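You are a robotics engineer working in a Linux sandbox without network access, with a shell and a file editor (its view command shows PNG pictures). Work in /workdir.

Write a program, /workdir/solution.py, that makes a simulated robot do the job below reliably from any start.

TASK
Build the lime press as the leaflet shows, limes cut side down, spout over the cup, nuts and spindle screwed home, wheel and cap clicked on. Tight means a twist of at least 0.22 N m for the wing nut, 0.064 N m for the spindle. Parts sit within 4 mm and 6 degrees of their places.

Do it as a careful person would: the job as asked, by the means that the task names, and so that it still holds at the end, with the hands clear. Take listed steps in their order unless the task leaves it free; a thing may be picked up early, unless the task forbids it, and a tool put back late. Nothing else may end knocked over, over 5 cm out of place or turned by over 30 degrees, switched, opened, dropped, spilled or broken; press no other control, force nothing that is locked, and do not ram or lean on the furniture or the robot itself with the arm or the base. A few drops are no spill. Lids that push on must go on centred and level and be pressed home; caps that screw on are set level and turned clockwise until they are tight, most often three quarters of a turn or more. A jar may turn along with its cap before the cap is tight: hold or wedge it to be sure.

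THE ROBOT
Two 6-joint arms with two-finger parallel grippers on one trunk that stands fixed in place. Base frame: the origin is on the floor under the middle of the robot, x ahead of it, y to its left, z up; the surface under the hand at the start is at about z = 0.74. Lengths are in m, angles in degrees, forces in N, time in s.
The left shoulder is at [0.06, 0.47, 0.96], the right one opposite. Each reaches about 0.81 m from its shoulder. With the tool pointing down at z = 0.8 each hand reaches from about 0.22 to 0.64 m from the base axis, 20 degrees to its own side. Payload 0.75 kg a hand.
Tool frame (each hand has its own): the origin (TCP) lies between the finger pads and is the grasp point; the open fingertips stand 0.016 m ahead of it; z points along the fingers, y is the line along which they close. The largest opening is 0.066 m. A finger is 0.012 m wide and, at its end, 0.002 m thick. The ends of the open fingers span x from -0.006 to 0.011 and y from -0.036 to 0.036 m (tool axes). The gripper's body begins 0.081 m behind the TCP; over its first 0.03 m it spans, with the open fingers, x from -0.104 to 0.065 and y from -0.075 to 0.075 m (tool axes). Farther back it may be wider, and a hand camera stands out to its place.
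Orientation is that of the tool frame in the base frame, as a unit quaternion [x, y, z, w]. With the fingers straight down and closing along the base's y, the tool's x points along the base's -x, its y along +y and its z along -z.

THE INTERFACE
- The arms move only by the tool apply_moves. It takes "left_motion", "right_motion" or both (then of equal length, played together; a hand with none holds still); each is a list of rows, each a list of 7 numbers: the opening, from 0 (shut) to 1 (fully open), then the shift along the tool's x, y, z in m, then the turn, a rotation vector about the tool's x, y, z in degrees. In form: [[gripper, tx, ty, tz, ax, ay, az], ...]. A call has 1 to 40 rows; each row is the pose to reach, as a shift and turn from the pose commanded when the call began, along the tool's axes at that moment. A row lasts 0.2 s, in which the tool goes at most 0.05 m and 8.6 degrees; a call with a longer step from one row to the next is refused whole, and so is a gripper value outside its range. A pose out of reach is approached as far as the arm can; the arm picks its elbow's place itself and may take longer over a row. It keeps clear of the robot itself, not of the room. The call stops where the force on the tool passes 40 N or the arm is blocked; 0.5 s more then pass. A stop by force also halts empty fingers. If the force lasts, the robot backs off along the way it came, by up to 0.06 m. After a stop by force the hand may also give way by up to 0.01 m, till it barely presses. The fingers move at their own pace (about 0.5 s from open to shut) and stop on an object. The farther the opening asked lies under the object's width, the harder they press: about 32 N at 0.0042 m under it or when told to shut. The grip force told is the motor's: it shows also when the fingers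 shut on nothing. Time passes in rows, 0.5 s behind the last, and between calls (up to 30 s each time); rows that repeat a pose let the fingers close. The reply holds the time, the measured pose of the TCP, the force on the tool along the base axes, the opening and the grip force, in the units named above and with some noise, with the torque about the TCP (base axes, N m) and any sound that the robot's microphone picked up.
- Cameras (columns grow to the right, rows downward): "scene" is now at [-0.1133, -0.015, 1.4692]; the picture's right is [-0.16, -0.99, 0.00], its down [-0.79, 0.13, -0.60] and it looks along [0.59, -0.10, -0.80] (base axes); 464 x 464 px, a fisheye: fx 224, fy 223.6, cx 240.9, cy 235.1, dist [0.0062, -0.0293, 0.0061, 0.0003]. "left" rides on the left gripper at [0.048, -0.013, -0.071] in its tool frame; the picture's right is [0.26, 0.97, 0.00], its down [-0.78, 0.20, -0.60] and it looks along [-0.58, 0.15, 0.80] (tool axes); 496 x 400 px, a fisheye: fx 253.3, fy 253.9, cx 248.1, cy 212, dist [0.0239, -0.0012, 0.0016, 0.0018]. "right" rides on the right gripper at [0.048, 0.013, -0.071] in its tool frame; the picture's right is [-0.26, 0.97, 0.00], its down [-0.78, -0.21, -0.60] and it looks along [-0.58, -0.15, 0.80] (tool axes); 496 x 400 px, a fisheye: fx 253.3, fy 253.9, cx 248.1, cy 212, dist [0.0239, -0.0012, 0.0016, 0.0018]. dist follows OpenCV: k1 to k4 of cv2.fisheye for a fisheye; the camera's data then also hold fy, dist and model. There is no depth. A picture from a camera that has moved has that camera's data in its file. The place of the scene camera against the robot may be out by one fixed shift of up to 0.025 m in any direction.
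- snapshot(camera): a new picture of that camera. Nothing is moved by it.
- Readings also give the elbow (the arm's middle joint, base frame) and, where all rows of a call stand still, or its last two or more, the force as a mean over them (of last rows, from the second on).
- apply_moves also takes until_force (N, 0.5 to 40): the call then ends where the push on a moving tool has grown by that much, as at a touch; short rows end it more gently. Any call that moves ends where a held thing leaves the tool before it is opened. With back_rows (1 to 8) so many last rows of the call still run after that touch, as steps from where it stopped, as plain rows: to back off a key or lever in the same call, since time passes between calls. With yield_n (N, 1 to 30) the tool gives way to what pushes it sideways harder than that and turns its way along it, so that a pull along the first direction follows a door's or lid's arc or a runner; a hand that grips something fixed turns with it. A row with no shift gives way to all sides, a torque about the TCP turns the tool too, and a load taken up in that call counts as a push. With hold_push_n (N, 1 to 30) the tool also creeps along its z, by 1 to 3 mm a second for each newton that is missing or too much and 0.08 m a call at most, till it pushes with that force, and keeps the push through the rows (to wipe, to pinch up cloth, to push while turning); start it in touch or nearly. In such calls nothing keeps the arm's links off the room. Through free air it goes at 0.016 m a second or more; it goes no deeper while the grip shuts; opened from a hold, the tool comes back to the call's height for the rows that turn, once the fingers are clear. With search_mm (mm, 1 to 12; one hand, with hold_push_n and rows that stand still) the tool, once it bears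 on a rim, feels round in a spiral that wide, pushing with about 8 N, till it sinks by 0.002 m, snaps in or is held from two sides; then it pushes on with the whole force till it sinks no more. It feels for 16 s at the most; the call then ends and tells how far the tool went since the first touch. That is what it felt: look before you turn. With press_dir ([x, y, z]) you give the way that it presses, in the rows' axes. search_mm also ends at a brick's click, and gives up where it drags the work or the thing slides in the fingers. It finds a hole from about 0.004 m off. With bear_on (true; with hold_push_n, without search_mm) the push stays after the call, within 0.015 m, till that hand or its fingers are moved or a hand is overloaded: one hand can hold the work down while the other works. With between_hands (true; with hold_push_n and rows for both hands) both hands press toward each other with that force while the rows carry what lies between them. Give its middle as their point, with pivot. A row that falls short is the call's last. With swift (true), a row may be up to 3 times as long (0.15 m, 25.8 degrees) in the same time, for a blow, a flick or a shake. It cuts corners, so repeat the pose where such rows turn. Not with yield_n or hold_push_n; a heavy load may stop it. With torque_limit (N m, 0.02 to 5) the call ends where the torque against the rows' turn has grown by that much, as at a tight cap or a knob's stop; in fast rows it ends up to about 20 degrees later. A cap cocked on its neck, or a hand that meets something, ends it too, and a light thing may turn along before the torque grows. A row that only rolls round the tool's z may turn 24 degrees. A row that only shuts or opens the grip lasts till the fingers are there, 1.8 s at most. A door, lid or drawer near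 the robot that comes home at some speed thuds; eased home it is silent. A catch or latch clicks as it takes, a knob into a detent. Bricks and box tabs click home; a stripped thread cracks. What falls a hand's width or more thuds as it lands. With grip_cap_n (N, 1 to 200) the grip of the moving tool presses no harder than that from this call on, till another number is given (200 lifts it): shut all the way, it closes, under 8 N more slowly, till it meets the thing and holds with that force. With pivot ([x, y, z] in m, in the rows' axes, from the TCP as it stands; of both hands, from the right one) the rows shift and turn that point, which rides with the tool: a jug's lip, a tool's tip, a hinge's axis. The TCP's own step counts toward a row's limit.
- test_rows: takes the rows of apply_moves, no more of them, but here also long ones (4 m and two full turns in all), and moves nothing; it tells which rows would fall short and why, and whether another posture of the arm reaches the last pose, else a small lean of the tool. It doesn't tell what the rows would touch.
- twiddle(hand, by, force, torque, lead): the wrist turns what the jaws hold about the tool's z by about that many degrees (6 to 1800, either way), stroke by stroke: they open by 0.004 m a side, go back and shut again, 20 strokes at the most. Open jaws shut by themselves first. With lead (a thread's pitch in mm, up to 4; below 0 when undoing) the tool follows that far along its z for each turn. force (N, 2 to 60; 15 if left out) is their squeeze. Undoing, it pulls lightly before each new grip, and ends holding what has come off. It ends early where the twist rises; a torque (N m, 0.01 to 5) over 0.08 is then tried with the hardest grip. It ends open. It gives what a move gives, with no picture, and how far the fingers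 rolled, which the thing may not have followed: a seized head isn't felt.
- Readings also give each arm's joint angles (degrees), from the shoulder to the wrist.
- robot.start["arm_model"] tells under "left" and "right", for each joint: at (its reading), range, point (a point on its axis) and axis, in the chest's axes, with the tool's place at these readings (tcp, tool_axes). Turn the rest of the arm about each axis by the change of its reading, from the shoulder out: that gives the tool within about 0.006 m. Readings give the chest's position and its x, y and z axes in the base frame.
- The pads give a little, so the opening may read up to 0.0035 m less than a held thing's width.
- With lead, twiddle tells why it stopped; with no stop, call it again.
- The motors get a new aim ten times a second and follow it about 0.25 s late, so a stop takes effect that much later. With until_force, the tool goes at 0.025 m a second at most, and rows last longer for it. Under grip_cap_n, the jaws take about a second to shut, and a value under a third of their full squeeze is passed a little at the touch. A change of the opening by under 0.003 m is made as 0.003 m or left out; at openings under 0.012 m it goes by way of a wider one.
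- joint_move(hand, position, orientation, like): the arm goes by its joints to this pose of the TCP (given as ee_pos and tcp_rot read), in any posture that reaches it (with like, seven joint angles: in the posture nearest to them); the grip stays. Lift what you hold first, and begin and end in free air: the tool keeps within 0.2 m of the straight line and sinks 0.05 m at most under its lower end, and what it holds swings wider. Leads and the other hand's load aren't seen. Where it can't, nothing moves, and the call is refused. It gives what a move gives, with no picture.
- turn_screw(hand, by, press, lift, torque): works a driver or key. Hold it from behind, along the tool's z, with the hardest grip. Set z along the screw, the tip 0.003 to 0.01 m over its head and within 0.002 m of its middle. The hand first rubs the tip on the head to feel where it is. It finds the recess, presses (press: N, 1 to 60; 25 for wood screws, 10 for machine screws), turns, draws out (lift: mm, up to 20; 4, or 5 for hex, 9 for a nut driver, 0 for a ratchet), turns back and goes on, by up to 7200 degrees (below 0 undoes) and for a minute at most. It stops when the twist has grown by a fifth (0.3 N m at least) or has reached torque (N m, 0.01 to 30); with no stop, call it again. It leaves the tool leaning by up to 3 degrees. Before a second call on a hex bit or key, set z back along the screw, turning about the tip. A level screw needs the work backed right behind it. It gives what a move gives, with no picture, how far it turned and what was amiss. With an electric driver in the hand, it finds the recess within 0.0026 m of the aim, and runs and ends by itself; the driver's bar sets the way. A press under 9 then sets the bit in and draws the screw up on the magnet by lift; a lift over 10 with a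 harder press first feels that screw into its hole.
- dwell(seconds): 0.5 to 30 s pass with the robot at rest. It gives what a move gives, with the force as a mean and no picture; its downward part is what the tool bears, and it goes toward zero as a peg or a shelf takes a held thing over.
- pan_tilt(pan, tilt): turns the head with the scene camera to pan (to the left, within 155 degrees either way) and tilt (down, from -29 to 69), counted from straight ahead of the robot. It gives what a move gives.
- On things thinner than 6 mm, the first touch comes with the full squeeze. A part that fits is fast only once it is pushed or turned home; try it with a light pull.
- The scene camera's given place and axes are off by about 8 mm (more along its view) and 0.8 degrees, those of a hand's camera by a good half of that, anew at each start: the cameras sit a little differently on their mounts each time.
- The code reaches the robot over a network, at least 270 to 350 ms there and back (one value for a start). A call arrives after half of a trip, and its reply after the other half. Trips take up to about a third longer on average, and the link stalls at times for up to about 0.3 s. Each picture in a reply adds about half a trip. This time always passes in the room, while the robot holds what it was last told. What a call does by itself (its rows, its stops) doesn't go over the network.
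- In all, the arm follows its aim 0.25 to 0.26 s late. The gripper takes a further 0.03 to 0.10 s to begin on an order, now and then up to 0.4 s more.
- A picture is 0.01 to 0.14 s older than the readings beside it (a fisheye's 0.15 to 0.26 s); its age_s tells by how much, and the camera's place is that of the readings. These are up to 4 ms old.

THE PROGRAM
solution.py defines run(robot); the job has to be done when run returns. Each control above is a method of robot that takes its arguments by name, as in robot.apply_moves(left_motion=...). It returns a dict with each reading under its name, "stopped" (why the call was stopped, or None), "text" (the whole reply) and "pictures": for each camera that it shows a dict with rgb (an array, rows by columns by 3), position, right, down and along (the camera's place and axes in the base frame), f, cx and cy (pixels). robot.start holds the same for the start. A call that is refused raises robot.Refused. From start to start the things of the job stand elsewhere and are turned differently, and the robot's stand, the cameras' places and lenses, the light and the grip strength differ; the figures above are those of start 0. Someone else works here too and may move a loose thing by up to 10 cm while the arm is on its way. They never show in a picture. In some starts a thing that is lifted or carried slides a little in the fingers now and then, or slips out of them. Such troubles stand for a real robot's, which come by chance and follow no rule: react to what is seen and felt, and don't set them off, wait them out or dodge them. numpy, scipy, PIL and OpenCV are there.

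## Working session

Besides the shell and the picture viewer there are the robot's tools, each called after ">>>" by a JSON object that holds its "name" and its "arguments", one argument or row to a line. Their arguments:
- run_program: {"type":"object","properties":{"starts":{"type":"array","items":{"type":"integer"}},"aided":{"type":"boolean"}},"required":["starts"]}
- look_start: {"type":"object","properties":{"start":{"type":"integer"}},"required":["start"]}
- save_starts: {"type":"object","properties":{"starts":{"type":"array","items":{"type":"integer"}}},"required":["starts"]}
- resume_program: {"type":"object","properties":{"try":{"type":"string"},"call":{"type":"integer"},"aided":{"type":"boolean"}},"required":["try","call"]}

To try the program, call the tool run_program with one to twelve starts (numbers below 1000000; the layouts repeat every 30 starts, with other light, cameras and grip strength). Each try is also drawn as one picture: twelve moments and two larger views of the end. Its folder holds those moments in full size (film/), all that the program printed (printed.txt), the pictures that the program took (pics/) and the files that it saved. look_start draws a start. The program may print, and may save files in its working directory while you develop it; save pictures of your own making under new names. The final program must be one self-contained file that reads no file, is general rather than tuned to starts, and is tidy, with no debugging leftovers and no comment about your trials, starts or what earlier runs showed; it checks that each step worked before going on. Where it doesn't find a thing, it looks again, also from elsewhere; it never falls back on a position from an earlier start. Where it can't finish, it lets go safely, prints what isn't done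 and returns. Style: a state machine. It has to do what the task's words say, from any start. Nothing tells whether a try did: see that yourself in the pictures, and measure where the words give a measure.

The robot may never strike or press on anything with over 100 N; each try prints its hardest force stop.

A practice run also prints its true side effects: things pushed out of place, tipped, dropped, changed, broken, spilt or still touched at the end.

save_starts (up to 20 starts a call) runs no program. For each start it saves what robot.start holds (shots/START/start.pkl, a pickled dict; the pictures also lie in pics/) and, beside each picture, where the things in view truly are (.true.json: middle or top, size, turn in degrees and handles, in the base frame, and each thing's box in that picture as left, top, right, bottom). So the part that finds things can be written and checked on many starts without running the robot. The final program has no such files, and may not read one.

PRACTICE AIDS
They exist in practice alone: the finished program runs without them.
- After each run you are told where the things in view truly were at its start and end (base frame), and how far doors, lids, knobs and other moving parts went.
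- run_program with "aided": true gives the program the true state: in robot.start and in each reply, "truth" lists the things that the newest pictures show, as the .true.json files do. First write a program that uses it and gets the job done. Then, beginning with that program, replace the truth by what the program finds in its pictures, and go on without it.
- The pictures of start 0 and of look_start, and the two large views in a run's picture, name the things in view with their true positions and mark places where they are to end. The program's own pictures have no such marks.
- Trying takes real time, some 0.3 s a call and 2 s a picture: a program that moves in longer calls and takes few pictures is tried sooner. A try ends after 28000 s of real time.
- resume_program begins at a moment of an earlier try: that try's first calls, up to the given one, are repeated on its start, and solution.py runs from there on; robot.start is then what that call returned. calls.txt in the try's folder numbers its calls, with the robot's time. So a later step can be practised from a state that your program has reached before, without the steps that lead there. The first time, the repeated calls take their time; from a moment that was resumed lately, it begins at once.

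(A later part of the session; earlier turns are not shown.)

View /workdir/tmp/a.png

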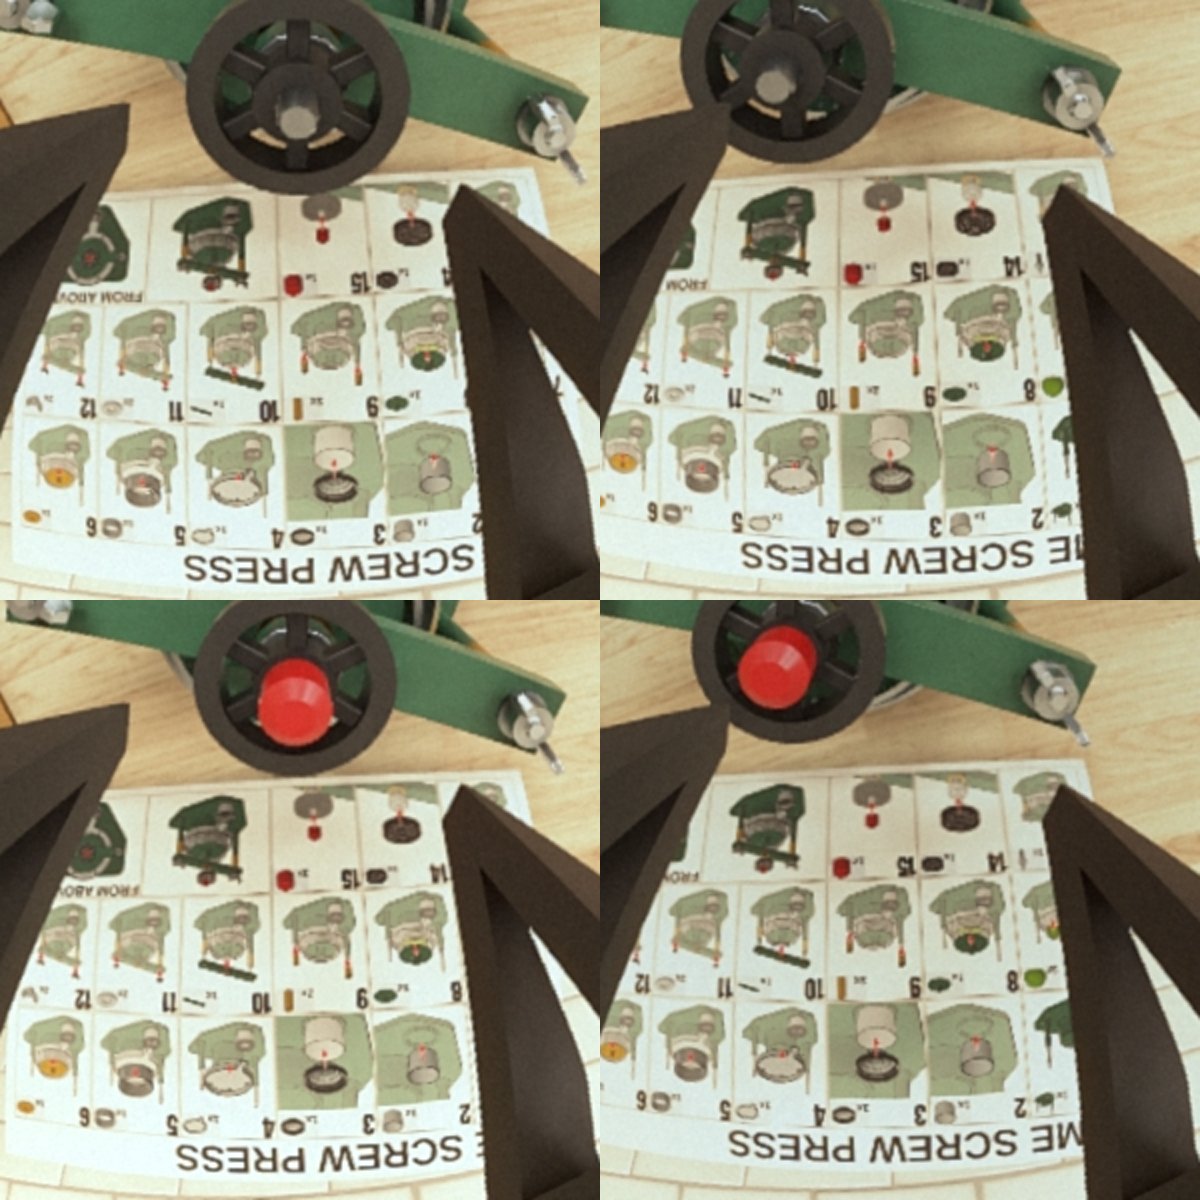

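```bash
cd /workdir && cat src/50_find.py && cat src/40_fit.py
```

```text
# ---------------------------------------------------------------- finding things

CELL = 1.5 * MM
WORK_AREA = np.array([[0.13, -0.68], [0.85, 0.76]])
SURE, DOUBTFUL = 0.28, 0.2
SEARCH_ORDER = [("base",), ("leaflet", "rack", "board"),
                ("pan", "ring", "plate", "sieve", "crossbar", "lime", "wheel", "strainer", "cup", "cap", "sleeve"),
                ("washer", "spindle", "nut")]


def free_sight(view, tall):
    """From 0 to 1, how far each pixel is from the fingers and from the given tall things."""
    mask = view.clear_mask.copy()
    for thing in tall:
        cover = np.zeros_like(mask)
        columns, rows = np.clip(view.pixels(thing.points), 0, np.array(mask.shape[::-1]) - 1).astype(int).T
        cover[rows, columns] = 1
        cover = cv2.dilate(cover, np.ones((9, 9), np.uint8))
        mask[cv2.erode(cover, np.ones((5, 5), np.uint8)) > 0] = 0
    return np.minimum(cv2.distanceTransform(mask, cv2.DIST_L2, 3) / 10, 1) ** 2 + 1e-5 * view.clear_mask


class Chart:
    """The table as seen from above, put together from views, sharp at one height."""

    def __init__(self, views, level, area, tall):
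        self.low, self.level = area[0], level
        xs, ys = (np.arange(low, high, CELL) for low, high in area.T)
        grid = np.stack(np.broadcast_arrays(xs[:, None], ys, TABLE + level), -1)
        coarse = cv2.resize(grid, None, fx=0.25, fy=0.25)
        total, most = np.full((*grid.shape[:2], 4), 1e-20, np.float32), 0
        for view in views:
            sight = view.eye - coarse
            weight = unit(sight)[..., 2] ** 10 / (length(sight) / 0.3) ** 6
            fine = cv2.resize(np.dstack([view.pixels(coarse), weight]).astype(np.float32), grid.shape[1::-1])
            most = most + fine[..., 2] * view.sample(view.clear_mask * 255, fine[..., :2])
            weight = fine[..., 2] * view.sample(free_sight(view, tall).astype(np.float32), fine[..., :2])
            total += view.sample(cv2.cvtColor(view.rgb, cv2.COLOR_RGB2RGBA), fine[..., :2]) * weight[..., None]
        self.image = total[..., :3] / total[..., 3:] * 255
        self.tints = tints(self.image, 61)
        xx, xy, yy = cv2.split(edge_tensor(self.image))
        strength = np.hypot(xx - yy, 2 * xy) ** 0.5 + 1e-9
        self.edges = np.dstack([yy - xx, 2 * xy]) / (strength * (strength + 0.03))[..., None]
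        blind = cv2.dilate((total[..., 3] < 1e-3 * most).astype(np.uint8), np.ones((3, 3), np.uint8)) > 0
        self.edges[blind] = 0
        clutter = cv2.GaussianBlur(length(self.edges), (0, 0), 3) - length(cv2.GaussianBlur(self.edges, (0, 0), 3))
        self.tints["steel"] = 0.3 * self.tints["steel"] * ~blind + above(clutter, 0.22, 0.3)

    def stencil(self, kind, axes, cell):
        """What edges and colour to expect of a thing with these axes, around its middle."""
        frame = kind.resting(axes, np.zeros(2), 0)
        eye = carry(inverse(frame), 20 * Z)
        points, steps = kind.outline(eye)
        heights = np.abs(carry(frame, points)[:, 2] - self.level)
        kept = heights < heights.min() + 12 * MM
        kept[kept] = ~kind.hides(eye, points[kept])
        points, steps = carry(frame, points[kept]), steps[kept] @ axes.T
        body = carry(frame, kind.points)
        half = int(np.abs(body[:, :2]).max() / cell) + 5
        stencil = np.zeros((2 * half + 1, 2 * half + 1, 3), np.float32)
        doubled, share = 2 * bearing(steps), length(steps[:, :2]) / length(steps[:, :2]).sum()
        np.add.at(stencil, tuple(np.round(points[:, :2] / cell).astype(int).T + half),
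                  np.column_stack([-np.cos(doubled), -np.sin(doubled), 0 * share]) * share[:, None])
        inside = np.zeros(stencil.shape[:2], np.uint8)
        inside[tuple(np.round(body[:, :2] / cell).astype(int).T + half)] = 1
        inside = cv2.morphologyEx(inside, cv2.MORPH_CLOSE, np.ones((3, 3), np.uint8))
        border = cv2.dilate(inside, np.ones((7, 7), np.uint8)) - inside
        stencil[..., 2] = 0.5 * (inside / inside.sum() - 0.8 * border / border.sum())
        return stencil

    def guesses(self, kind, rest):
        """Frames where the chart looks like a thing lying in one way, with their scores, the best first."""
        shrink = 3 if kind.radius > 0.12 else 2 if kind.radius > 0.04 else 1
        cell = CELL * shrink
        layers = cv2.GaussianBlur(np.dstack([self.edges, self.tints[kind.colour]]), (0, 0), 0.8 * shrink)
        layers = layers[::shrink, ::shrink].copy()
        sweep = kind.sweep if rest[2, 2] > 0.99 else 2 * np.pi
        yaws = np.linspace(-sweep / 2, sweep / 2, int(sweep * kind.radius / cell / 3) + 1, endpoint=False)
        best, best_yaw = np.full(layers.shape[:2], -1, np.float32), np.zeros(layers.shape[:2])
        for yaw in yaws:
            stencil = self.stencil(kind, turn(Z, yaw) @ rest, cell)
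            padded = cv2.copyMakeBorder(layers, *[len(stencil) // 2] * 4, cv2.BORDER_CONSTANT)
            score = cv2.matchTemplate(padded, stencil, cv2.TM_CCORR)
            best_yaw[score > best] = yaw
            best = np.maximum(best, score)
        peaks = np.argwhere((best == cv2.dilate(best, np.ones((11, 11), np.uint8))) & (best > 0.08))
        return [(best[i, j], kind.resting(turn(Z, best_yaw[i, j]) @ rest, self.low + np.array([i, j]) * cell))
                for i, j in peaks]


def best_views(views, thing, others, count=4):
    """The views that show a thing best: near, and with little of it hidden."""
    points = thing.points[::len(thing.kind.points) // 40 + 1]
    worth = np.array([view.shows(view.pixels(points)).mean() / length(view.eye - thing.middle) ** 2 for view in views])
    for index in np.argsort(-worth)[:2 * count]:
        worth[index] *= 1 - hidden_by(others, views[index].eye, points).mean()
        worth[index] *= 1e3
    return [views[index] for index in np.argsort(-worth)[:count] if worth[index] > 0.1 * worth.max()]


def colour_agreement(thing, views, others):
    """The share of a thing's visible surface that has its colour."""
    stride = len(thing.kind.points) // 150 + 1
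    points, normals = thing.points[::stride], thing.kind.normals[::stride] @ thing.frame[:3, :3].T
    found = [0.0]
    for view in views:
        seen = points[((unit(view.eye - points) * normals).sum(1) > 0.3) & view.shows(view.pixels(points))]
        seen = seen[~hidden_by([thing, *others], view.eye, seen)]
        if len(seen):
            found += list(view.sample(view.tints[thing.kind.colour], view.pixels(seen)[None])[0])
    return float(np.mean(found))


def overlaps(thing, other):
    """Whether a thing's middle lies where another thing is."""
    if other.name in ("rack", "board") and thing.kind.radius < 0.05:
        return False
    if thing.name == "leaflet":
        return thing.middle[0] < other.middle[0] and other.name == "base"
    gap = length((other.points - thing.middle)[:, :2]).min()
    return gap < 6 * MM or length(thing.middle[:2] - other.middle[:2]) < min(0.7 * other.kind.radius, 0.05)


def aim_spout(pan, views):
    """Turns a fitted pan about its axis to where the pictures show its spout."""
    spout, frames = Shape(*SPOUT), [pan.frame @ pose(axes=turn(Z, yaw * DEG)) for yaw in range(0, 360, 3)]
    probes = [Probe(spout, frame, views, (), 80) for frame in frames]
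    scores = [probe.strength(np.arange(-1.5, 2)).max(1).sum() / (len(probe.slope) + 30) if probe.scans else 0
              for probe in probes]
    pan.frame = frames[np.argmax(scores)]


def judge(thing, views, others, spread=None):
    """Fits a thing to the views that show it best and tells how well its edges and colour agree."""
    near = [other for other in others if other is not thing
            and (other.name == "base" or length(other.middle - thing.middle) < 0.2)]
    good = best_views(views, thing, near)
    if spread is None:
        spread = freedom(6, 8, 14, 14) if thing.kind.radius < 0.05 else freedom(8, 2, 1, 4)
    thing.frame, score = fit_pose(thing.kind, thing.frame, good, spread, near)
    return score * min(1.0, (0.3 if thing.kind.radius < 0.05 else 0.7) + 4 * colour_agreement(thing, good, near))


def explore(thing, views, others):
    """Tries a small thing in every way that it may lie at its place, keeps the best and gives its score."""
    near = [other for other in others if other is not thing and length(other.middle - thing.middle) < 0.15]
    good, kind, options = best_views(views, thing, near, 3), thing.kind, []
    for rest in kind.rests:
        sweep = kind.sweep if rest[2, 2] > 0.99 else 2 * np.pi
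        for yaw in np.arange(0, sweep + DEG, 20 * DEG):
            frame = kind.resting(turn(Z, yaw) @ rest, thing.middle, support_under(thing, others))
            probe = Probe(kind, frame, good, near, 70)
            if len(probe.slope) > 12:
                step, merit = probe.best_move(freedom(0.45 * kind.radius / MM, 5, 10, 11), 3000)
                options.append((merit, Thing(thing.name, probe.moved(step))))
    rivals = [thing] + [option for _, option in sorted(options, key=lambda pair: -pair[0])[:4]]
    scores = [judge(rival, views, [other for other in others if other is not thing]) for rival in rivals]
    thing.frame = rivals[np.argmax(scores)].frame
    return max(scores)


def sightings(name, count, views, known, chart_at):
    """Fitted things of a kind beside the known ones, with their scores."""
    kind, found = KINDS[name], []
    for rest in kind.rests:
        levels = [kind.level] if rest[2, 2] > 0.99 else [8 * MM, 18 * MM]
        guesses, tried = [guess for level in levels for guess in chart_at(level).guesses(kind, rest)], []
        for _, frame in sorted(guesses, key=lambda guess: -guess[0]):
            thing = Thing(name, frame)
            if any(length(thing.middle - spot) < 9 * MM for spot in tried) or any(overlaps(thing, o) for o in known):
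                continue
            tried.append(thing.middle)
            thing.frame = shifted(frame, Z * (support_under(thing, known) - TABLE))
            thing.score = judge(thing, views, known)
            found.append(thing)
            if len(tried) >= count + (2 if kind.radius > 0.1 else 5):
                break
    found.sort(key=lambda thing: -thing.score)
    if len(kind.rests) > 1:
        for thing in found[:count + 5]:
            sure = [other for other in found if other.score > SURE]
            if len(assign([name] * count, sure, known)) < count and not any(overlaps(thing, other) for other in sure):
                thing.score = explore(thing, views, known)
    return found


def assign(names, seen, known):
    """Shares the spots where something is seen out among the names, so that the scores add up highest."""
    spots = []
    for thing in sorted(seen, key=lambda thing: -thing.score):
        rivals = [spot[thing.name] for spot in spots if thing.name in spot]
        if thing.score > DOUBTFUL and not any(overlaps(thing, other) for other in known + rivals):
            spot = next((spot for spot in spots if length(thing.middle[:2] - spot["middle"]) < 0.6 * min(thing.kind.radius, spot["radius"])), None)
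            if spot is None:
                spots.append(spot := {"middle": thing.middle[:2], "radius": thing.kind.radius})
            spot.setdefault(thing.name, thing)
    table = np.array([[spot[name].score if name in spot else 0 for spot in spots] for name in names])
    rows, columns = linear_sum_assignment(table.reshape(len(names), len(spots)), maximize=True)
    return [spots[column][names[row]] for row, column in zip(rows, columns) if table[row, column] > 0]


def find(names, views, known, area):
    """The things, one for each of the names if it is seen, that the views show beside the known ones."""
    found, charts = [], {}
    for group in SEARCH_ORDER:
        there = known + found
        masked = [thing for thing in there if thing.name not in ("rack", "board")]

        def chart_at(level):
            if (level, len(masked)) not in charts:
                charts[level, len(masked)] = Chart(views, level, area, masked)
            return charts[level, len(masked)]

        seen = [thing for name in group if name in names
                for thing in sightings(name, names.count(name), views, there, chart_at)]
        for thing in assign([name for name in names if name in group], seen, there):
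            if thing.name == "pan":
                aim_spout(thing, best_views(views, thing, there))
                judge(thing, views, there)
            found.append(thing)
    return found


def support_under(thing, known):
    """The height of the table, or of the fixture, under a thing's middle."""
    heights = [TABLE]
    for other in known:
        if other.name in ("rack", "board") and thing.kind.radius < 0.05:
            points = other.points
            heights += list(np.minimum(points[length((points - thing.middle)[:, :2]) < 4 * MM, 2], TABLE + 16 * MM))
    return max(heights)


def table_edge(views):
    """The x of the table's front edge, where the bright wood begins."""
    chart = Chart(views, 0, np.array([[0.1, -0.3], [0.4, 0.4]]), [])
    tone = np.log(chart.image[..., 1] + 20)
    bright = np.median(tone[-30:], 0)
    rise = np.median((tone[8:] - tone[:-8]) * (tone[8:] > bright - 0.3), 1)
    return 0.1 + CELL * (np.convolve(rise, np.ones(5), "same").argmax() + 4)


# ---------------------------------------------------------------- fitting shapes to pictures

def hidden_by(things, eye, points):
    hidden = np.zeros(len(points), bool)
    for thing in things:
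        back = inverse(thing.frame)
        hidden |= thing.kind.hides(carry(back, eye), carry(back, points))
    return hidden


def seen_edges(shape, frame, view, blockers=(), most=260):
    """Where a placed shape's edges show: their points, pixels and normals in the picture."""
    eye = carry(inverse(frame), view.eye)
    local, steps = shape.outline(eye)
    points = carry(frame, local)
    pixels = view.pixels(points)
    along = view.pixels(carry(frame, local + 0.1 * steps)) - pixels
    run = np.cumsum(10 * length(along) * view.shows(pixels))
    kept = np.diff(np.floor(run / max(1.5, run.max(initial=0) / most / 1.3)), prepend=0) > 0
    kept[kept] = ~shape.hides(eye, local[kept])
    kept[kept] = ~hidden_by([*blockers, *view.load], view.eye, points[kept])
    return points[kept], pixels[kept], unit(along[kept])[:, ::-1] * [-1, 1]


class Probe:
    """The edges that views should show of a placed shape, and how they shift with a small move of it."""

    def __init__(self, shape, frame, views, blockers, most=260):
        self.frame, self.pivot, self.scans, slopes = frame, carry(frame, shape.middle), [], [np.zeros((0, 6))]
        for view in views:
            points, pixels, normals = seen_edges(shape, frame, view, blockers, most)
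            if len(points):
                shift = ((view.pixels(points + 1e-4 * np.eye(3)[:, None]) - pixels) * normals).sum(-1).T / 1e-4
                slopes.append(np.hstack([shift, np.cross(points - self.pivot, shift)]))
                self.scans.append((view, pixels, normals))
        self.slope = np.concatenate(slopes)

    def strength(self, offsets):
        return np.concatenate([view.edge_strength(pixels, normals, offsets) for view, pixels, normals in self.scans])

    def moved(self, step):
        return pose(self.pivot) @ twist(step) @ pose(-self.pivot) @ self.frame

    def best_move(self, spread, tries=1200):
        """Of many random moves within a spread (6 x n), the one that puts the most edges on edges, and its merit."""
        draws = np.random.default_rng(0).uniform(-1, 1, (spread.shape[1], tries))
        draws[:, 0] = 0
        shifts = (self.slope @ spread).astype(np.float32) @ draws.astype(np.float32)
        reach = float(np.clip(np.percentile(np.abs(shifts[:, :50]).max(1), 90), 2, 60))
        strength = self.strength(np.linspace(-reach, reach, 2 * int(reach) + 21)).astype(np.float32)
        count = strength.shape[1]
        strength = cv2.GaussianBlur(strength, (0, 1), count / 30) - cv2.GaussianBlur(strength, (0, 1), count / 8)
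        index = np.clip((shifts / reach + 1) * (count - 1) / 2 + 0.5, 0, count - 1).astype(np.int32)
        merit = np.take_along_axis(strength, index, 1).sum(0) / (len(index) + 15)
        return spread @ draws[:, merit.argmax()], merit.max()

    def refined(self, spread, gone):
        """The move onto the nearest edges and their agreement with it; gone is the move made so far."""
        offsets = np.arange(-3, 3.01, 0.2)
        strength = self.strength(offsets)
        peaks = np.where((strength >= np.roll(strength, 1, 1)) & (strength > np.roll(strength, -1, 1)), strength, 0)
        peaks[:, [0, -1]] = 0
        slope, x = self.slope @ spread, np.zeros(spread.shape[1])
        made = np.linalg.lstsq(spread, gone, rcond=None)[0]
        for window in (1.5, 1.2, 1.0, 0.8, 0.7, 0.7):
            votes = peaks * np.exp(-0.5 * ((offsets - (slope @ x)[:, None]) / window) ** 2)
            weighted = slope.T * votes.max(1) ** 2
            doubt = 2 + 0.08 * (votes.max(1) ** 2).sum()
            x = np.linalg.solve(weighted @ slope + doubt * np.eye(len(x)),
                                weighted @ offsets[votes.argmax(1)] - doubt * made)
        return spread @ x, votes.max(1)


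def freedom(shift, lift, tilt, spin):
    """How far a thing may be from where it is thought: sideways and up in mm, tilted and spun in degrees."""
    return np.diag([shift * MM, shift * MM, lift * MM, tilt * DEG, tilt * DEG, spin * DEG])


def fit_pose(shape, frame, views, spread, blockers=(), search=(1, 0.4, 0.15)):
    """Moves a placed shape, within a spread, onto the views' edges; gives its frame and a score from 0 to 1."""
    gone, agreement = np.zeros(6), [0]
    for share in (*search, None, None):
        probe = Probe(shape, frame, views, blockers, 260 if share is None else 120)
        if len(probe.slope) < 12:
            return frame, 0.0
        if share is None:
            step, agreement = probe.refined(spread, gone)
        else:
            step, _ = probe.best_move(spread * share)
        frame, gone = probe.moved(step), gone + step
    return frame, float(np.sum(agreement) / (len(agreement) + 15))
```

```bash
cd /workdir && cat src/60_plan.py && sed -n 1,45p src/00_head.py
```

```text
# ---------------------------------------------------------------- keeping clear

def skin(sections, spacing):
    """Points (m) on a solid given in mm by its cross-sections: z, least and most x, least and most y."""
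    sections, points = np.array(sections, float), []
    for z in np.linspace(sections[0, 0], sections[-1, 0], int(np.ptp(sections[:, 0]) / spacing) + 2):
        x0, x1, y0, y1 = (np.interp(-z, -sections[:, 0], column) for column in sections[:, 1:].T)
        xs, ys = (np.linspace(low, high, int((high - low) / 9) + 2) for low, high in ((x0, x1), (y0, y1)))
        points += [(x, y, z) for x in xs for y in ys if z == sections[0, 0] or x in (x0, x1) or y in (y0, y1)]
    return np.array(points) * MM


FINGER = skin([(16, -1.3, 9, 0, 2.3), (-36, -21, 23, 5, 25), (-50, -26, 28, 6, 26), (-70, -23, 23, 6, 26)], 6)
GRIPPER = np.concatenate([skin(sections, 12) for sections in (
    [(-70, -26, 26, -80, 80), (-104, -26, 26, -80, 80)], [(-68, 30, 62, -27, 27), (-82, 30, 70, -27, 27)],
    [(-91, -95, -30, -27, 27), (-108, -109, -30, -27, 27), (-135, -111, -30, -27, 27)],
    [(-128, -38, 38, -38, 38), (-210, -38, 38, -38, 38)])])
MARGINS = np.array([0, 2, 4, 7, 11, 18])
TALLEST_LOOSE = 0.045
MAP_CORNER, MAP_SIZE = np.array([0, -0.85]), (960, 1800)


def hand_points(opening):
    finger = FINGER + [0, opening / 2, 0]
    return np.concatenate([finger, finger * [1, -1, 1], GRIPPER])


def map_cells(points):
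    return tuple(np.clip((points[..., k] - MAP_CORNER[k]) / MM + 0.5, 0, MAP_SIZE[k] - 1).astype(np.int32)
                 for k in range(2))


def height_map(things):
    """The height of the things over the table in cells of a millimetre, in steps of a tenth."""
    heights = np.zeros(MAP_SIZE, np.int16)
    for thing in things:
        points = np.concatenate([thing.points, carry(thing.frame, thing.kind.edge_points)])
        own, cells = np.zeros_like(heights), map_cells(points)
        np.maximum.at(own, cells, ((points[:, 2] - TABLE) / MM * 10).astype(np.int16))
        window = tuple(slice(max(cell.min() - 35, 0), cell.max() + 35) for cell in cells)
        kernel = np.ones((int(3 * thing.kind.spacing / MM) | 1,) * 2, np.uint8)
        heights[window] = np.maximum(heights[window], cv2.morphologyEx(own[window], cv2.MORPH_CLOSE, kernel))
    return heights


def widened(image, by):
    return cv2.dilate(image, cv2.getStructuringElement(cv2.MORPH_ELLIPSE, (2 * by + 1, 2 * by + 1)))


class Terrain:
    """What stands on the table and the robot's own trunk, as height maps widened by several margins."""

    def __init__(self, things, arms):
        heights = height_map(things)
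        heights[:175] = np.maximum(heights[:175], 1050)
        for arm in arms:
            cv2.circle(heights, tuple(int(cell) for cell in map_cells(arm.shoulder)[::-1]), 110, 2700, -1)
        self.maps = [heights]
        for step in np.diff(MARGINS):
            self.maps.append(widened(self.maps[-1], int(step)))

    def gaps(self, points, level=0):
        """How high points are over what lies under them."""
        return points[..., 2] - TABLE - self.maps[level][map_cells(points)] * (MM / 10)

    def room(self, arm, q, points):
        """The widest margin (mm) that points riding on the tool have in each posture, or -1."""
        elbow, wrist, _, tools = chain(arm.shoulder, q)
        along, across = np.array(list(itertools.product(np.linspace(0, 0.6, 8), (-0.025, 0, 0.025)))).T[..., None]
        sideways = unit(np.cross(elbow - wrist, Z))
        forearm = wrist[:, None] + along * (elbow - wrist)[:, None] + across * sideways[:, None] - 0.05 * Z
        room = np.full(len(q), -1)
        for first in range(0, len(q), 1000):
            left = np.arange(first, min(first + 1000, len(q)))
            left = left[self.gaps(forearm[left], -1).min(1) > 0]
            placed = carry(tools[left].astype(np.float32), points).astype(np.float32)
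            for level, margin in enumerate(MARGINS):
                clear = self.gaps(placed, level).min(1, initial=1) > -1.2 * MM
                left, placed = left[clear], placed[clear]
                room[left] = margin
        return room


def raised(arm, q, height):
    """The posture with the tool at a height, drawn toward the shoulder as far as the reach demands."""
    tool = arm.tool_at(q)
    tool[2, 3] = max(height, tool[2, 3])
    wrist = tool[:3, 3] - HAND * tool[:3, 2] - arm.shoulder
    most = np.sqrt(max(max(WRIST_REACH, length(chain(arm.shoulder, q)[1] - arm.shoulder)) ** 2 - wrist[2] ** 2, 0))
    tool[:2, 3] -= unit(wrist[:2]) * max(length(wrist[:2]) - most, 0)
    up = arm.solve(tool)
    up[5] = q[5] + wrap(up[5] - q[5])
    return np.clip(up, np.minimum(JOINT_LOW, q), np.maximum(JOINT_HIGH, q))


def joint_line(arm, start, end, step=0.028):
    """Postures between two, the first left out."""
    tools = arm.tool_at(np.linspace(start, end, 9))
    way = length(np.diff(tools[:, :3, 3], axis=0)).sum()
    swing = length(rotation_vector(np.swapaxes(tools[:-1, :3, :3], 1, 2) @ tools[1:, :3, :3])).sum()
    return np.linspace(start, end, int(max(way / step, swing / (7 * DEG))) + 2)[1:]


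def route(arm, start, goal, terrain, points):
    """Postures that take points riding on the tool up, over whatever is in the way, and down to a goal."""
    heights = [arm.tool_at(q)[2, 3] for q in (start, goal)]
    for level in max(heights) + np.array([0, 0.025, 0.05, 0.08, 0.11, 0.15, 0.19, 0.24, 0.3]):
        up, down = ([raised(arm, q, z) for z in np.linspace(low, level, int((level - low) / 0.025) + 2)]
                    for q, low in zip((start, goal), heights))
        if np.isnan([up[-1], down[-1]]).any():
            break
        across = joint_line(arm, up[-1], down[-1], 0.015)
        swept_points = carry(arm.tool_at(across), points)
        lowest = terrain.gaps(swept_points, -1).min()
        if len(across) > 5:
            lowest = min(lowest, swept_points[..., 2].min() - TABLE - TALLEST_LOOSE)
        if lowest > 14 * MM and terrain.room(arm, np.array([*up[1:], *across, *down[1:]]), points).min() >= 0:
            rise, fall = (leg[1:] if level > low + 2 * MM else [] for leg, low in zip((up, down), heights))
            return np.array([*rise, *rise[-1:], *joint_line(arm, up[-1], down[-1]), *fall[::-1], goal])
    raise Failed(f"the {arm.side} arm has no free way")


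# ---------------------------------------------------------------- planning transfers

FINGER_GAP, TIGHT_GAP, RELEASE_GAP = 7 * MM, 3.5 * MM, 2 * MM


def opening_for(grasp, gap=FINGER_GAP):
    return min(grasp.width + 2 * gap, FULL_OPENING)


def posture_cost(arm, tools, rise):
    """How awkward it is for an arm to come down by a height onto tool poses."""
    q, above_q = arm.solve(tools), arm.solve(shifted(tools, rise * Z))
    margin = np.minimum(joint_margin(q), joint_margin(above_q)) / DEG
    lean = angle_between(tools[..., :3, 2], -Z) / DEG
    cost = (np.maximum(20 - margin, 0) / 10) ** 2 + (lean / 40) ** 2 + (q[..., 3] / 1.5) ** 2 + (q[..., 5] / 4) ** 2
    return q, np.where(margin > 2, cost, np.inf)


def grasp_costs(arm, name, frames, terrain, gap=TIGHT_GAP, rise=0.04):
    """For each frame of a part and each grasp, the least cost over the part's symmetries, and that symmetry."""
    grasps = GRASPS[name]
    tools = frames[:, None, None] @ symmetries(name)[:, None] @ np.array([grasp.tool for grasp in grasps])
    costs = np.full(tools.shape[:3], np.inf)
    slant = np.abs(tools[..., 2, 1])
    usable = (tools[..., 2, 2] < -0.45) & (slant < np.where(np.arange(len(frames)) == 0, 0.75, 0.1)[:, None, None])
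    for index, grasp in enumerate(grasps):
        chosen = usable[:, :, index]
        q, cost = posture_cost(arm, tools[:, :, index][chosen], rise)
        able = np.isfinite(cost)
        room = terrain.room(arm, q[able], hand_points(opening_for(grasp, gap)))
        cost[able] += np.where(room < 0, np.inf, 16 / (room + 2.0))
        costs[:, :, index][chosen] = cost + grasp.cost + (slant[:, :, index][chosen] / 0.3) ** 2
    return costs.min(1), costs.argmin(1)


def staging_frames(thing, arms, taken, area):
    """Ways to put a thing down for a while: where both arms reach, near the building arm, and near the thing."""
    kind, taken = thing.kind, taken.copy()
    (x0, x1), (y0, y1) = map_cells(area)
    taken[:x0] = taken[x1:] = taken[:, :y0] = taken[:, y1:] = True
    free = cv2.distanceTransform((~taken).astype(np.uint8), cv2.DIST_L2, 3) * MM
    spots = np.array(list(itertools.product(*[np.arange(low, high, 0.02) for low, high in area.T])))
    shapes = []
    for rest in kind.rests[thing.name == "spindle":]:
        sweep = 2 * np.pi / (len(symmetries(thing.name)) if rest[2, 2] > 0.99 else 1)
        shapes += [kind.resting(turn(Z, yaw) @ rest, np.zeros(2))
                   for yaw in np.arange(0, sweep - DEG, min(sweep / 12, 30 * DEG) if sweep > 1 else 1)]
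    shapes, shifts = np.array(shapes), np.column_stack([spots, np.zeros(len(spots))])
    outlines = carry(shapes, kind.points[::len(kind.points) // 120 + 1])
    spare = np.array([free[map_cells(outline + shifts[:, None])].min(1) for outline in outlines])
    roomiest = np.where(spare.max(0) > 0.013, np.minimum(spare.max(0), 0.04), -np.inf)
    reach = np.array([length(spots - arm.shoulder[:2]) for arm in arms])
    away, chosen = length(spots - thing.middle[:2]), set()
    for rank, count in ((reach.max(0), 7), (np.abs(reach[0] - 0.42) + 0.3 * away, 4),
                        (away + np.maximum(reach.min(0) - 0.5, 0), 3)):
        rank = rank - 1.5 * roomiest
        for _ in range(count):
            chosen.add(index := rank.argmin())
            rank[length(spots - spots[index]) < 0.03] += 1
    frames = [shifted(shape, shifts[index]) for index in chosen for shape in shapes[spare[:, index] > 0.013]]
    return np.array(frames).reshape(-1, 4, 4)


@dataclass
class Transfer:
    """One arm takes a thing by a grasp and puts it down; the turns pick among the thing's symmetries."""
    arm: Arm
    thing: Thing
    grasp: Grasp
    start_turn: np.ndarray
    goal: np.ndarray = None
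    seat: Seat = None
    end_turn: np.ndarray = None


def plan_transfer(thing, seat, base, arms, terrain, staging, mishaps, at_once=True):
    """The first of the cheapest transfers that bring a thing to its seat, by way of staging frames if need be."""
    name, grasps, turns = thing.name, GRASPS[thing.name], symmetries(thing.name)
    frames = np.concatenate([thing.frame[None], staging])
    seating = np.array([grasp.seating for grasp in grasps])
    goal = seat.on(base)
    last, last_turn = grasp_costs(arms[0], name, shifted(goal, Z * seat.release * MM)[None], terrain, RELEASE_GAP,
                                  (25 + seat.entry - seat.release) * MM)
    last = last[0] + seating if at_once else seating
    costs, best_turns = zip(*[grasp_costs(arm, name, frames, terrain) for arm in arms])
    for arm, cost in zip(arms, costs):
        cost += [3 * mishaps[arm, grasp] for grasp in grasps]
    direct = costs[0] + last
    remaining = direct.min(1)
    moves = np.array([(cost[:, None] + cost).min(-1) for cost in costs]) + 5
    moves += 2 * length(frames[:, None, :3, 3] - frames[:, :3, 3])
    moves[:, :, 0] = np.inf
    for _ in range(2):
        remaining = np.minimum(remaining, (moves + remaining).min((0, 2)))
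    first = moves[:, 0] + remaining
    if at_once and direct[0].min() <= first.min() and np.isfinite(direct[0].min()):
        g = direct[0].argmin()
        return Transfer(arms[0], thing, grasps[g], turns[best_turns[0][0, g]], None, seat, turns[last_turn[0, g]])
    if not np.isfinite(first.min()):
        raise Failed(f"no hand can bring the {name} to its place")
    a, f = np.unravel_index(first.argmin(), first.shape)
    g = (costs[a][0] + costs[a][f]).argmin()
    return Transfer(arms[a], thing, grasps[g], turns[best_turns[a][0, g]], frames[f] @ turns[best_turns[a][f, g]])


def plan_put_down(transfer, terrain, frames):
    """The transfer that sets a thing, held as it is, on the handiest of some frames."""
    arm, name = transfer.arm, transfer.thing.name
    costs, turns = (table[:, GRASPS[name].index(transfer.grasp)] for table in grasp_costs(arm, name, frames, terrain))
    best = (costs + 10 * length(frames[:, :3, 3] - arm.tool[:3, 3])).argmin()
    if not np.isfinite(costs[best]):
        raise Failed(f"there is no place to put the {name} down")
    return Transfer(arm, transfer.thing, transfer.grasp, transfer.start_turn, frames[best] @ symmetries(name)[turns[best]])


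# ---------------------------------------------------------------- planning where the base stands

ROD_HOLD = 168


def base_awkwardness(frames, arm):
    """How far the building arm is from easy reach of a base; infinite where it can't work on it."""
    spots = carry(frames, np.array([(0, 0, 0), (0, -POST_SPAN, 0), (0, POST_SPAN, 0), (CUP_AHEAD, 0, 0)]) * MM)
    reach = length(spots[..., :2] - arm.shoulder[:2])
    spare = np.minimum(np.array([0.515, 0.53, 0.53, 0.57]) - reach, reach - 0.27).min(-1)
    return np.where(spare > 0, (np.maximum(0.05 - spare, 0) / 0.02) ** 2, np.inf)


def slide(start, end, count=12):
    """Frames of the base on its way over the table."""
    share = np.linspace(0, 1, count)
    swing = wrap(bearing(end[:3, 0]) - bearing(start[:3, 0]))
    return pose(start[:3, 3] + share[:, None] * (end - start)[:3, 3], turn(Z, share * swing) @ start[:3, :3])


def swept(frames, points):
    """Which points the base's plate passes over on its way, with a margin that grows along it."""
    corners = np.array(rounded(BASE_OUTLINE, 25))[::3] * MM
    normals = unit(np.roll(corners, -1, 0) - corners)[:, ::-1] * [1, -1]
    inside = np.zeros(len(points), bool)
    for back, margin in zip(inverse(frames), np.linspace(4 * MM, 18 * MM, len(frames))):
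        inside |= (carry(back, points)[:, :2] @ normals.T - (corners * normals).sum(1)).max(1) < margin
    return inside


def swept_cells(frames):
    cells = np.argwhere(np.ones((MAP_SIZE[0] // 4, MAP_SIZE[1] // 4))) * 4 * MM + MAP_CORNER + 2 * MM
    inside = swept(frames, np.column_stack([cells, np.full(len(cells), TABLE)]))
    return np.kron(inside.reshape(MAP_SIZE[0] // 4, -1), np.ones((4, 4), bool))


def rod_holds(frames, arms, terrain):
    """The cost, and for each arm the tool's pose in the base's frame, of the best two-handed hold along a way."""
    options = []
    for arm in arms:
        holds = np.array([pose((0, y * MM, 0)) @ grasp.tool for y in POSTS
                          for grasp in pinches((0, 0, ROD_HOLD), 7.6, 8, (35, 45, 55), yaws=range(0, 360, 15))])
        q, cost = posture_cost(arm, frames[::len(frames) // 4, None] @ holds, 0.045)
        cost = cost.max(0)
        for index in np.flatnonzero(np.isfinite(cost)):
            if terrain.room(arm, q[:, index], hand_points(0.03)).min() < MARGINS[-2]:
                cost[index] = np.inf
        options.append([(cost[index], holds[index]) for index in np.argsort(cost)[:12] if np.isfinite(cost[index])])
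    hand = hand_points(0.03)[::6]
    for (a, first), (b, second) in sorted(itertools.product(*options), key=lambda pair: pair[0][0] + pair[1][0]):
        if length(carry(first, hand)[:, None] - carry(second, hand)).min() > 0.035:
            return a + b, (first, second)
    return np.inf, None


def plan_drag(base, things, arms, area):
    """Frames that take the base to where the left arm can build on it, with the least to clear out of the way."""
    grid = np.array(list(itertools.product(np.arange(0.28, 0.6, 0.015), np.arange(0, 0.4, 0.015),
                                           np.arange(-90, 91, 10) * DEG)))
    ends = pose(np.column_stack([grid[:, :2], np.full(len(grid), base.frame[2, 3])]),
                turn(Z, grid[:, 2]) @ base.frame[:3, :3])
    rods = carry(ends, np.array([(0, y, 0) for y in POSTS]) * MM)
    stretch = np.maximum(length(rods[..., :2] - arms[1].shoulder[:2]).min(1) - 0.67, 0)
    crowding = np.maximum(0.115 - rods[..., 1].min(1), 0)
    cost = (base_awkwardness(ends, arms[0]) + (stretch / 0.025) ** 2 + (crowding / 0.025) ** 2
            + 12 * length(grid[:, :2] - base.frame[:2, 3]) + 1.5 * grid[:, 2] ** 2)
    cost[carry(ends, base.kind.corners[::9])[..., 0].min(1) < area[0, 0] - 0.005] = np.inf
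    others = [thing for thing in things if thing is not base]
    outlines = [thing.points[::len(thing.points) // 150 + 1] for thing in others]
    owners = np.repeat(np.arange(len(others)), [len(outline) for outline in outlines])
    tolls = np.array([np.inf if thing.name in FIXTURES else 2 for thing in others])
    tried = [index for index in np.argsort(cost)[:500] if np.isfinite(cost[index])]
    for index in tried:
        cost[index] += tolls[np.unique(owners[swept(slide(base.frame, ends[index]), np.concatenate(outlines))])].sum()
    terrain = Terrain([thing for thing in others if thing.name in FIXTURES], arms)
    for index in sorted(tried, key=lambda index: cost[index])[:40]:
        frames = slide(base.frame, ends[index])
        if np.isfinite(cost[index]) and rod_holds(frames, arms, terrain)[0] < 9:
            return frames
    raise Failed("there is no way to bring the base within reach")
"""Builds the lime screw press with two arms and their hand cameras."""
import itertools
from collections import Counter
from dataclasses import dataclass
from functools import cached_property

import cv2
import numpy as np
from scipy.optimize import linear_sum_assignment
from scipy.spatial.transform import Rotation

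MM = 0.001
DEG = np.pi / 180
TABLE = 0.74
X, Y, Z = np.eye(3)


class Failed(Exception):
    """A step did not work out."""


class Lost(Failed):
    """A thing is not where it was thought to be."""

    def __init__(self, thing):
        super().__init__(f"the {thing.name} isn't where it should be")
        self.thing = thing


# ---------------------------------------------------------------- geometry

def turn(axis, angle):
    """Rotation matrices about an axis; the angle may be an array."""
    angle = np.asarray(angle, float)[..., None, None]
    k = np.cross(np.eye(3), unit(np.asarray(axis, float)))
    return np.eye(3) + np.sin(angle) * k + (1 - np.cos(angle)) * (k @ k)


def pose(place=(0, 0, 0), axes=np.eye(3)):
    place = np.asarray(place, float)
    out = np.zeros(np.broadcast_shapes(place.shape[:-1], axes.shape[:-2]) + (4, 4))
    out[..., :3, :3], out[..., :3, 3], out[..., 3, 3] = axes, place, 1
    return out
```

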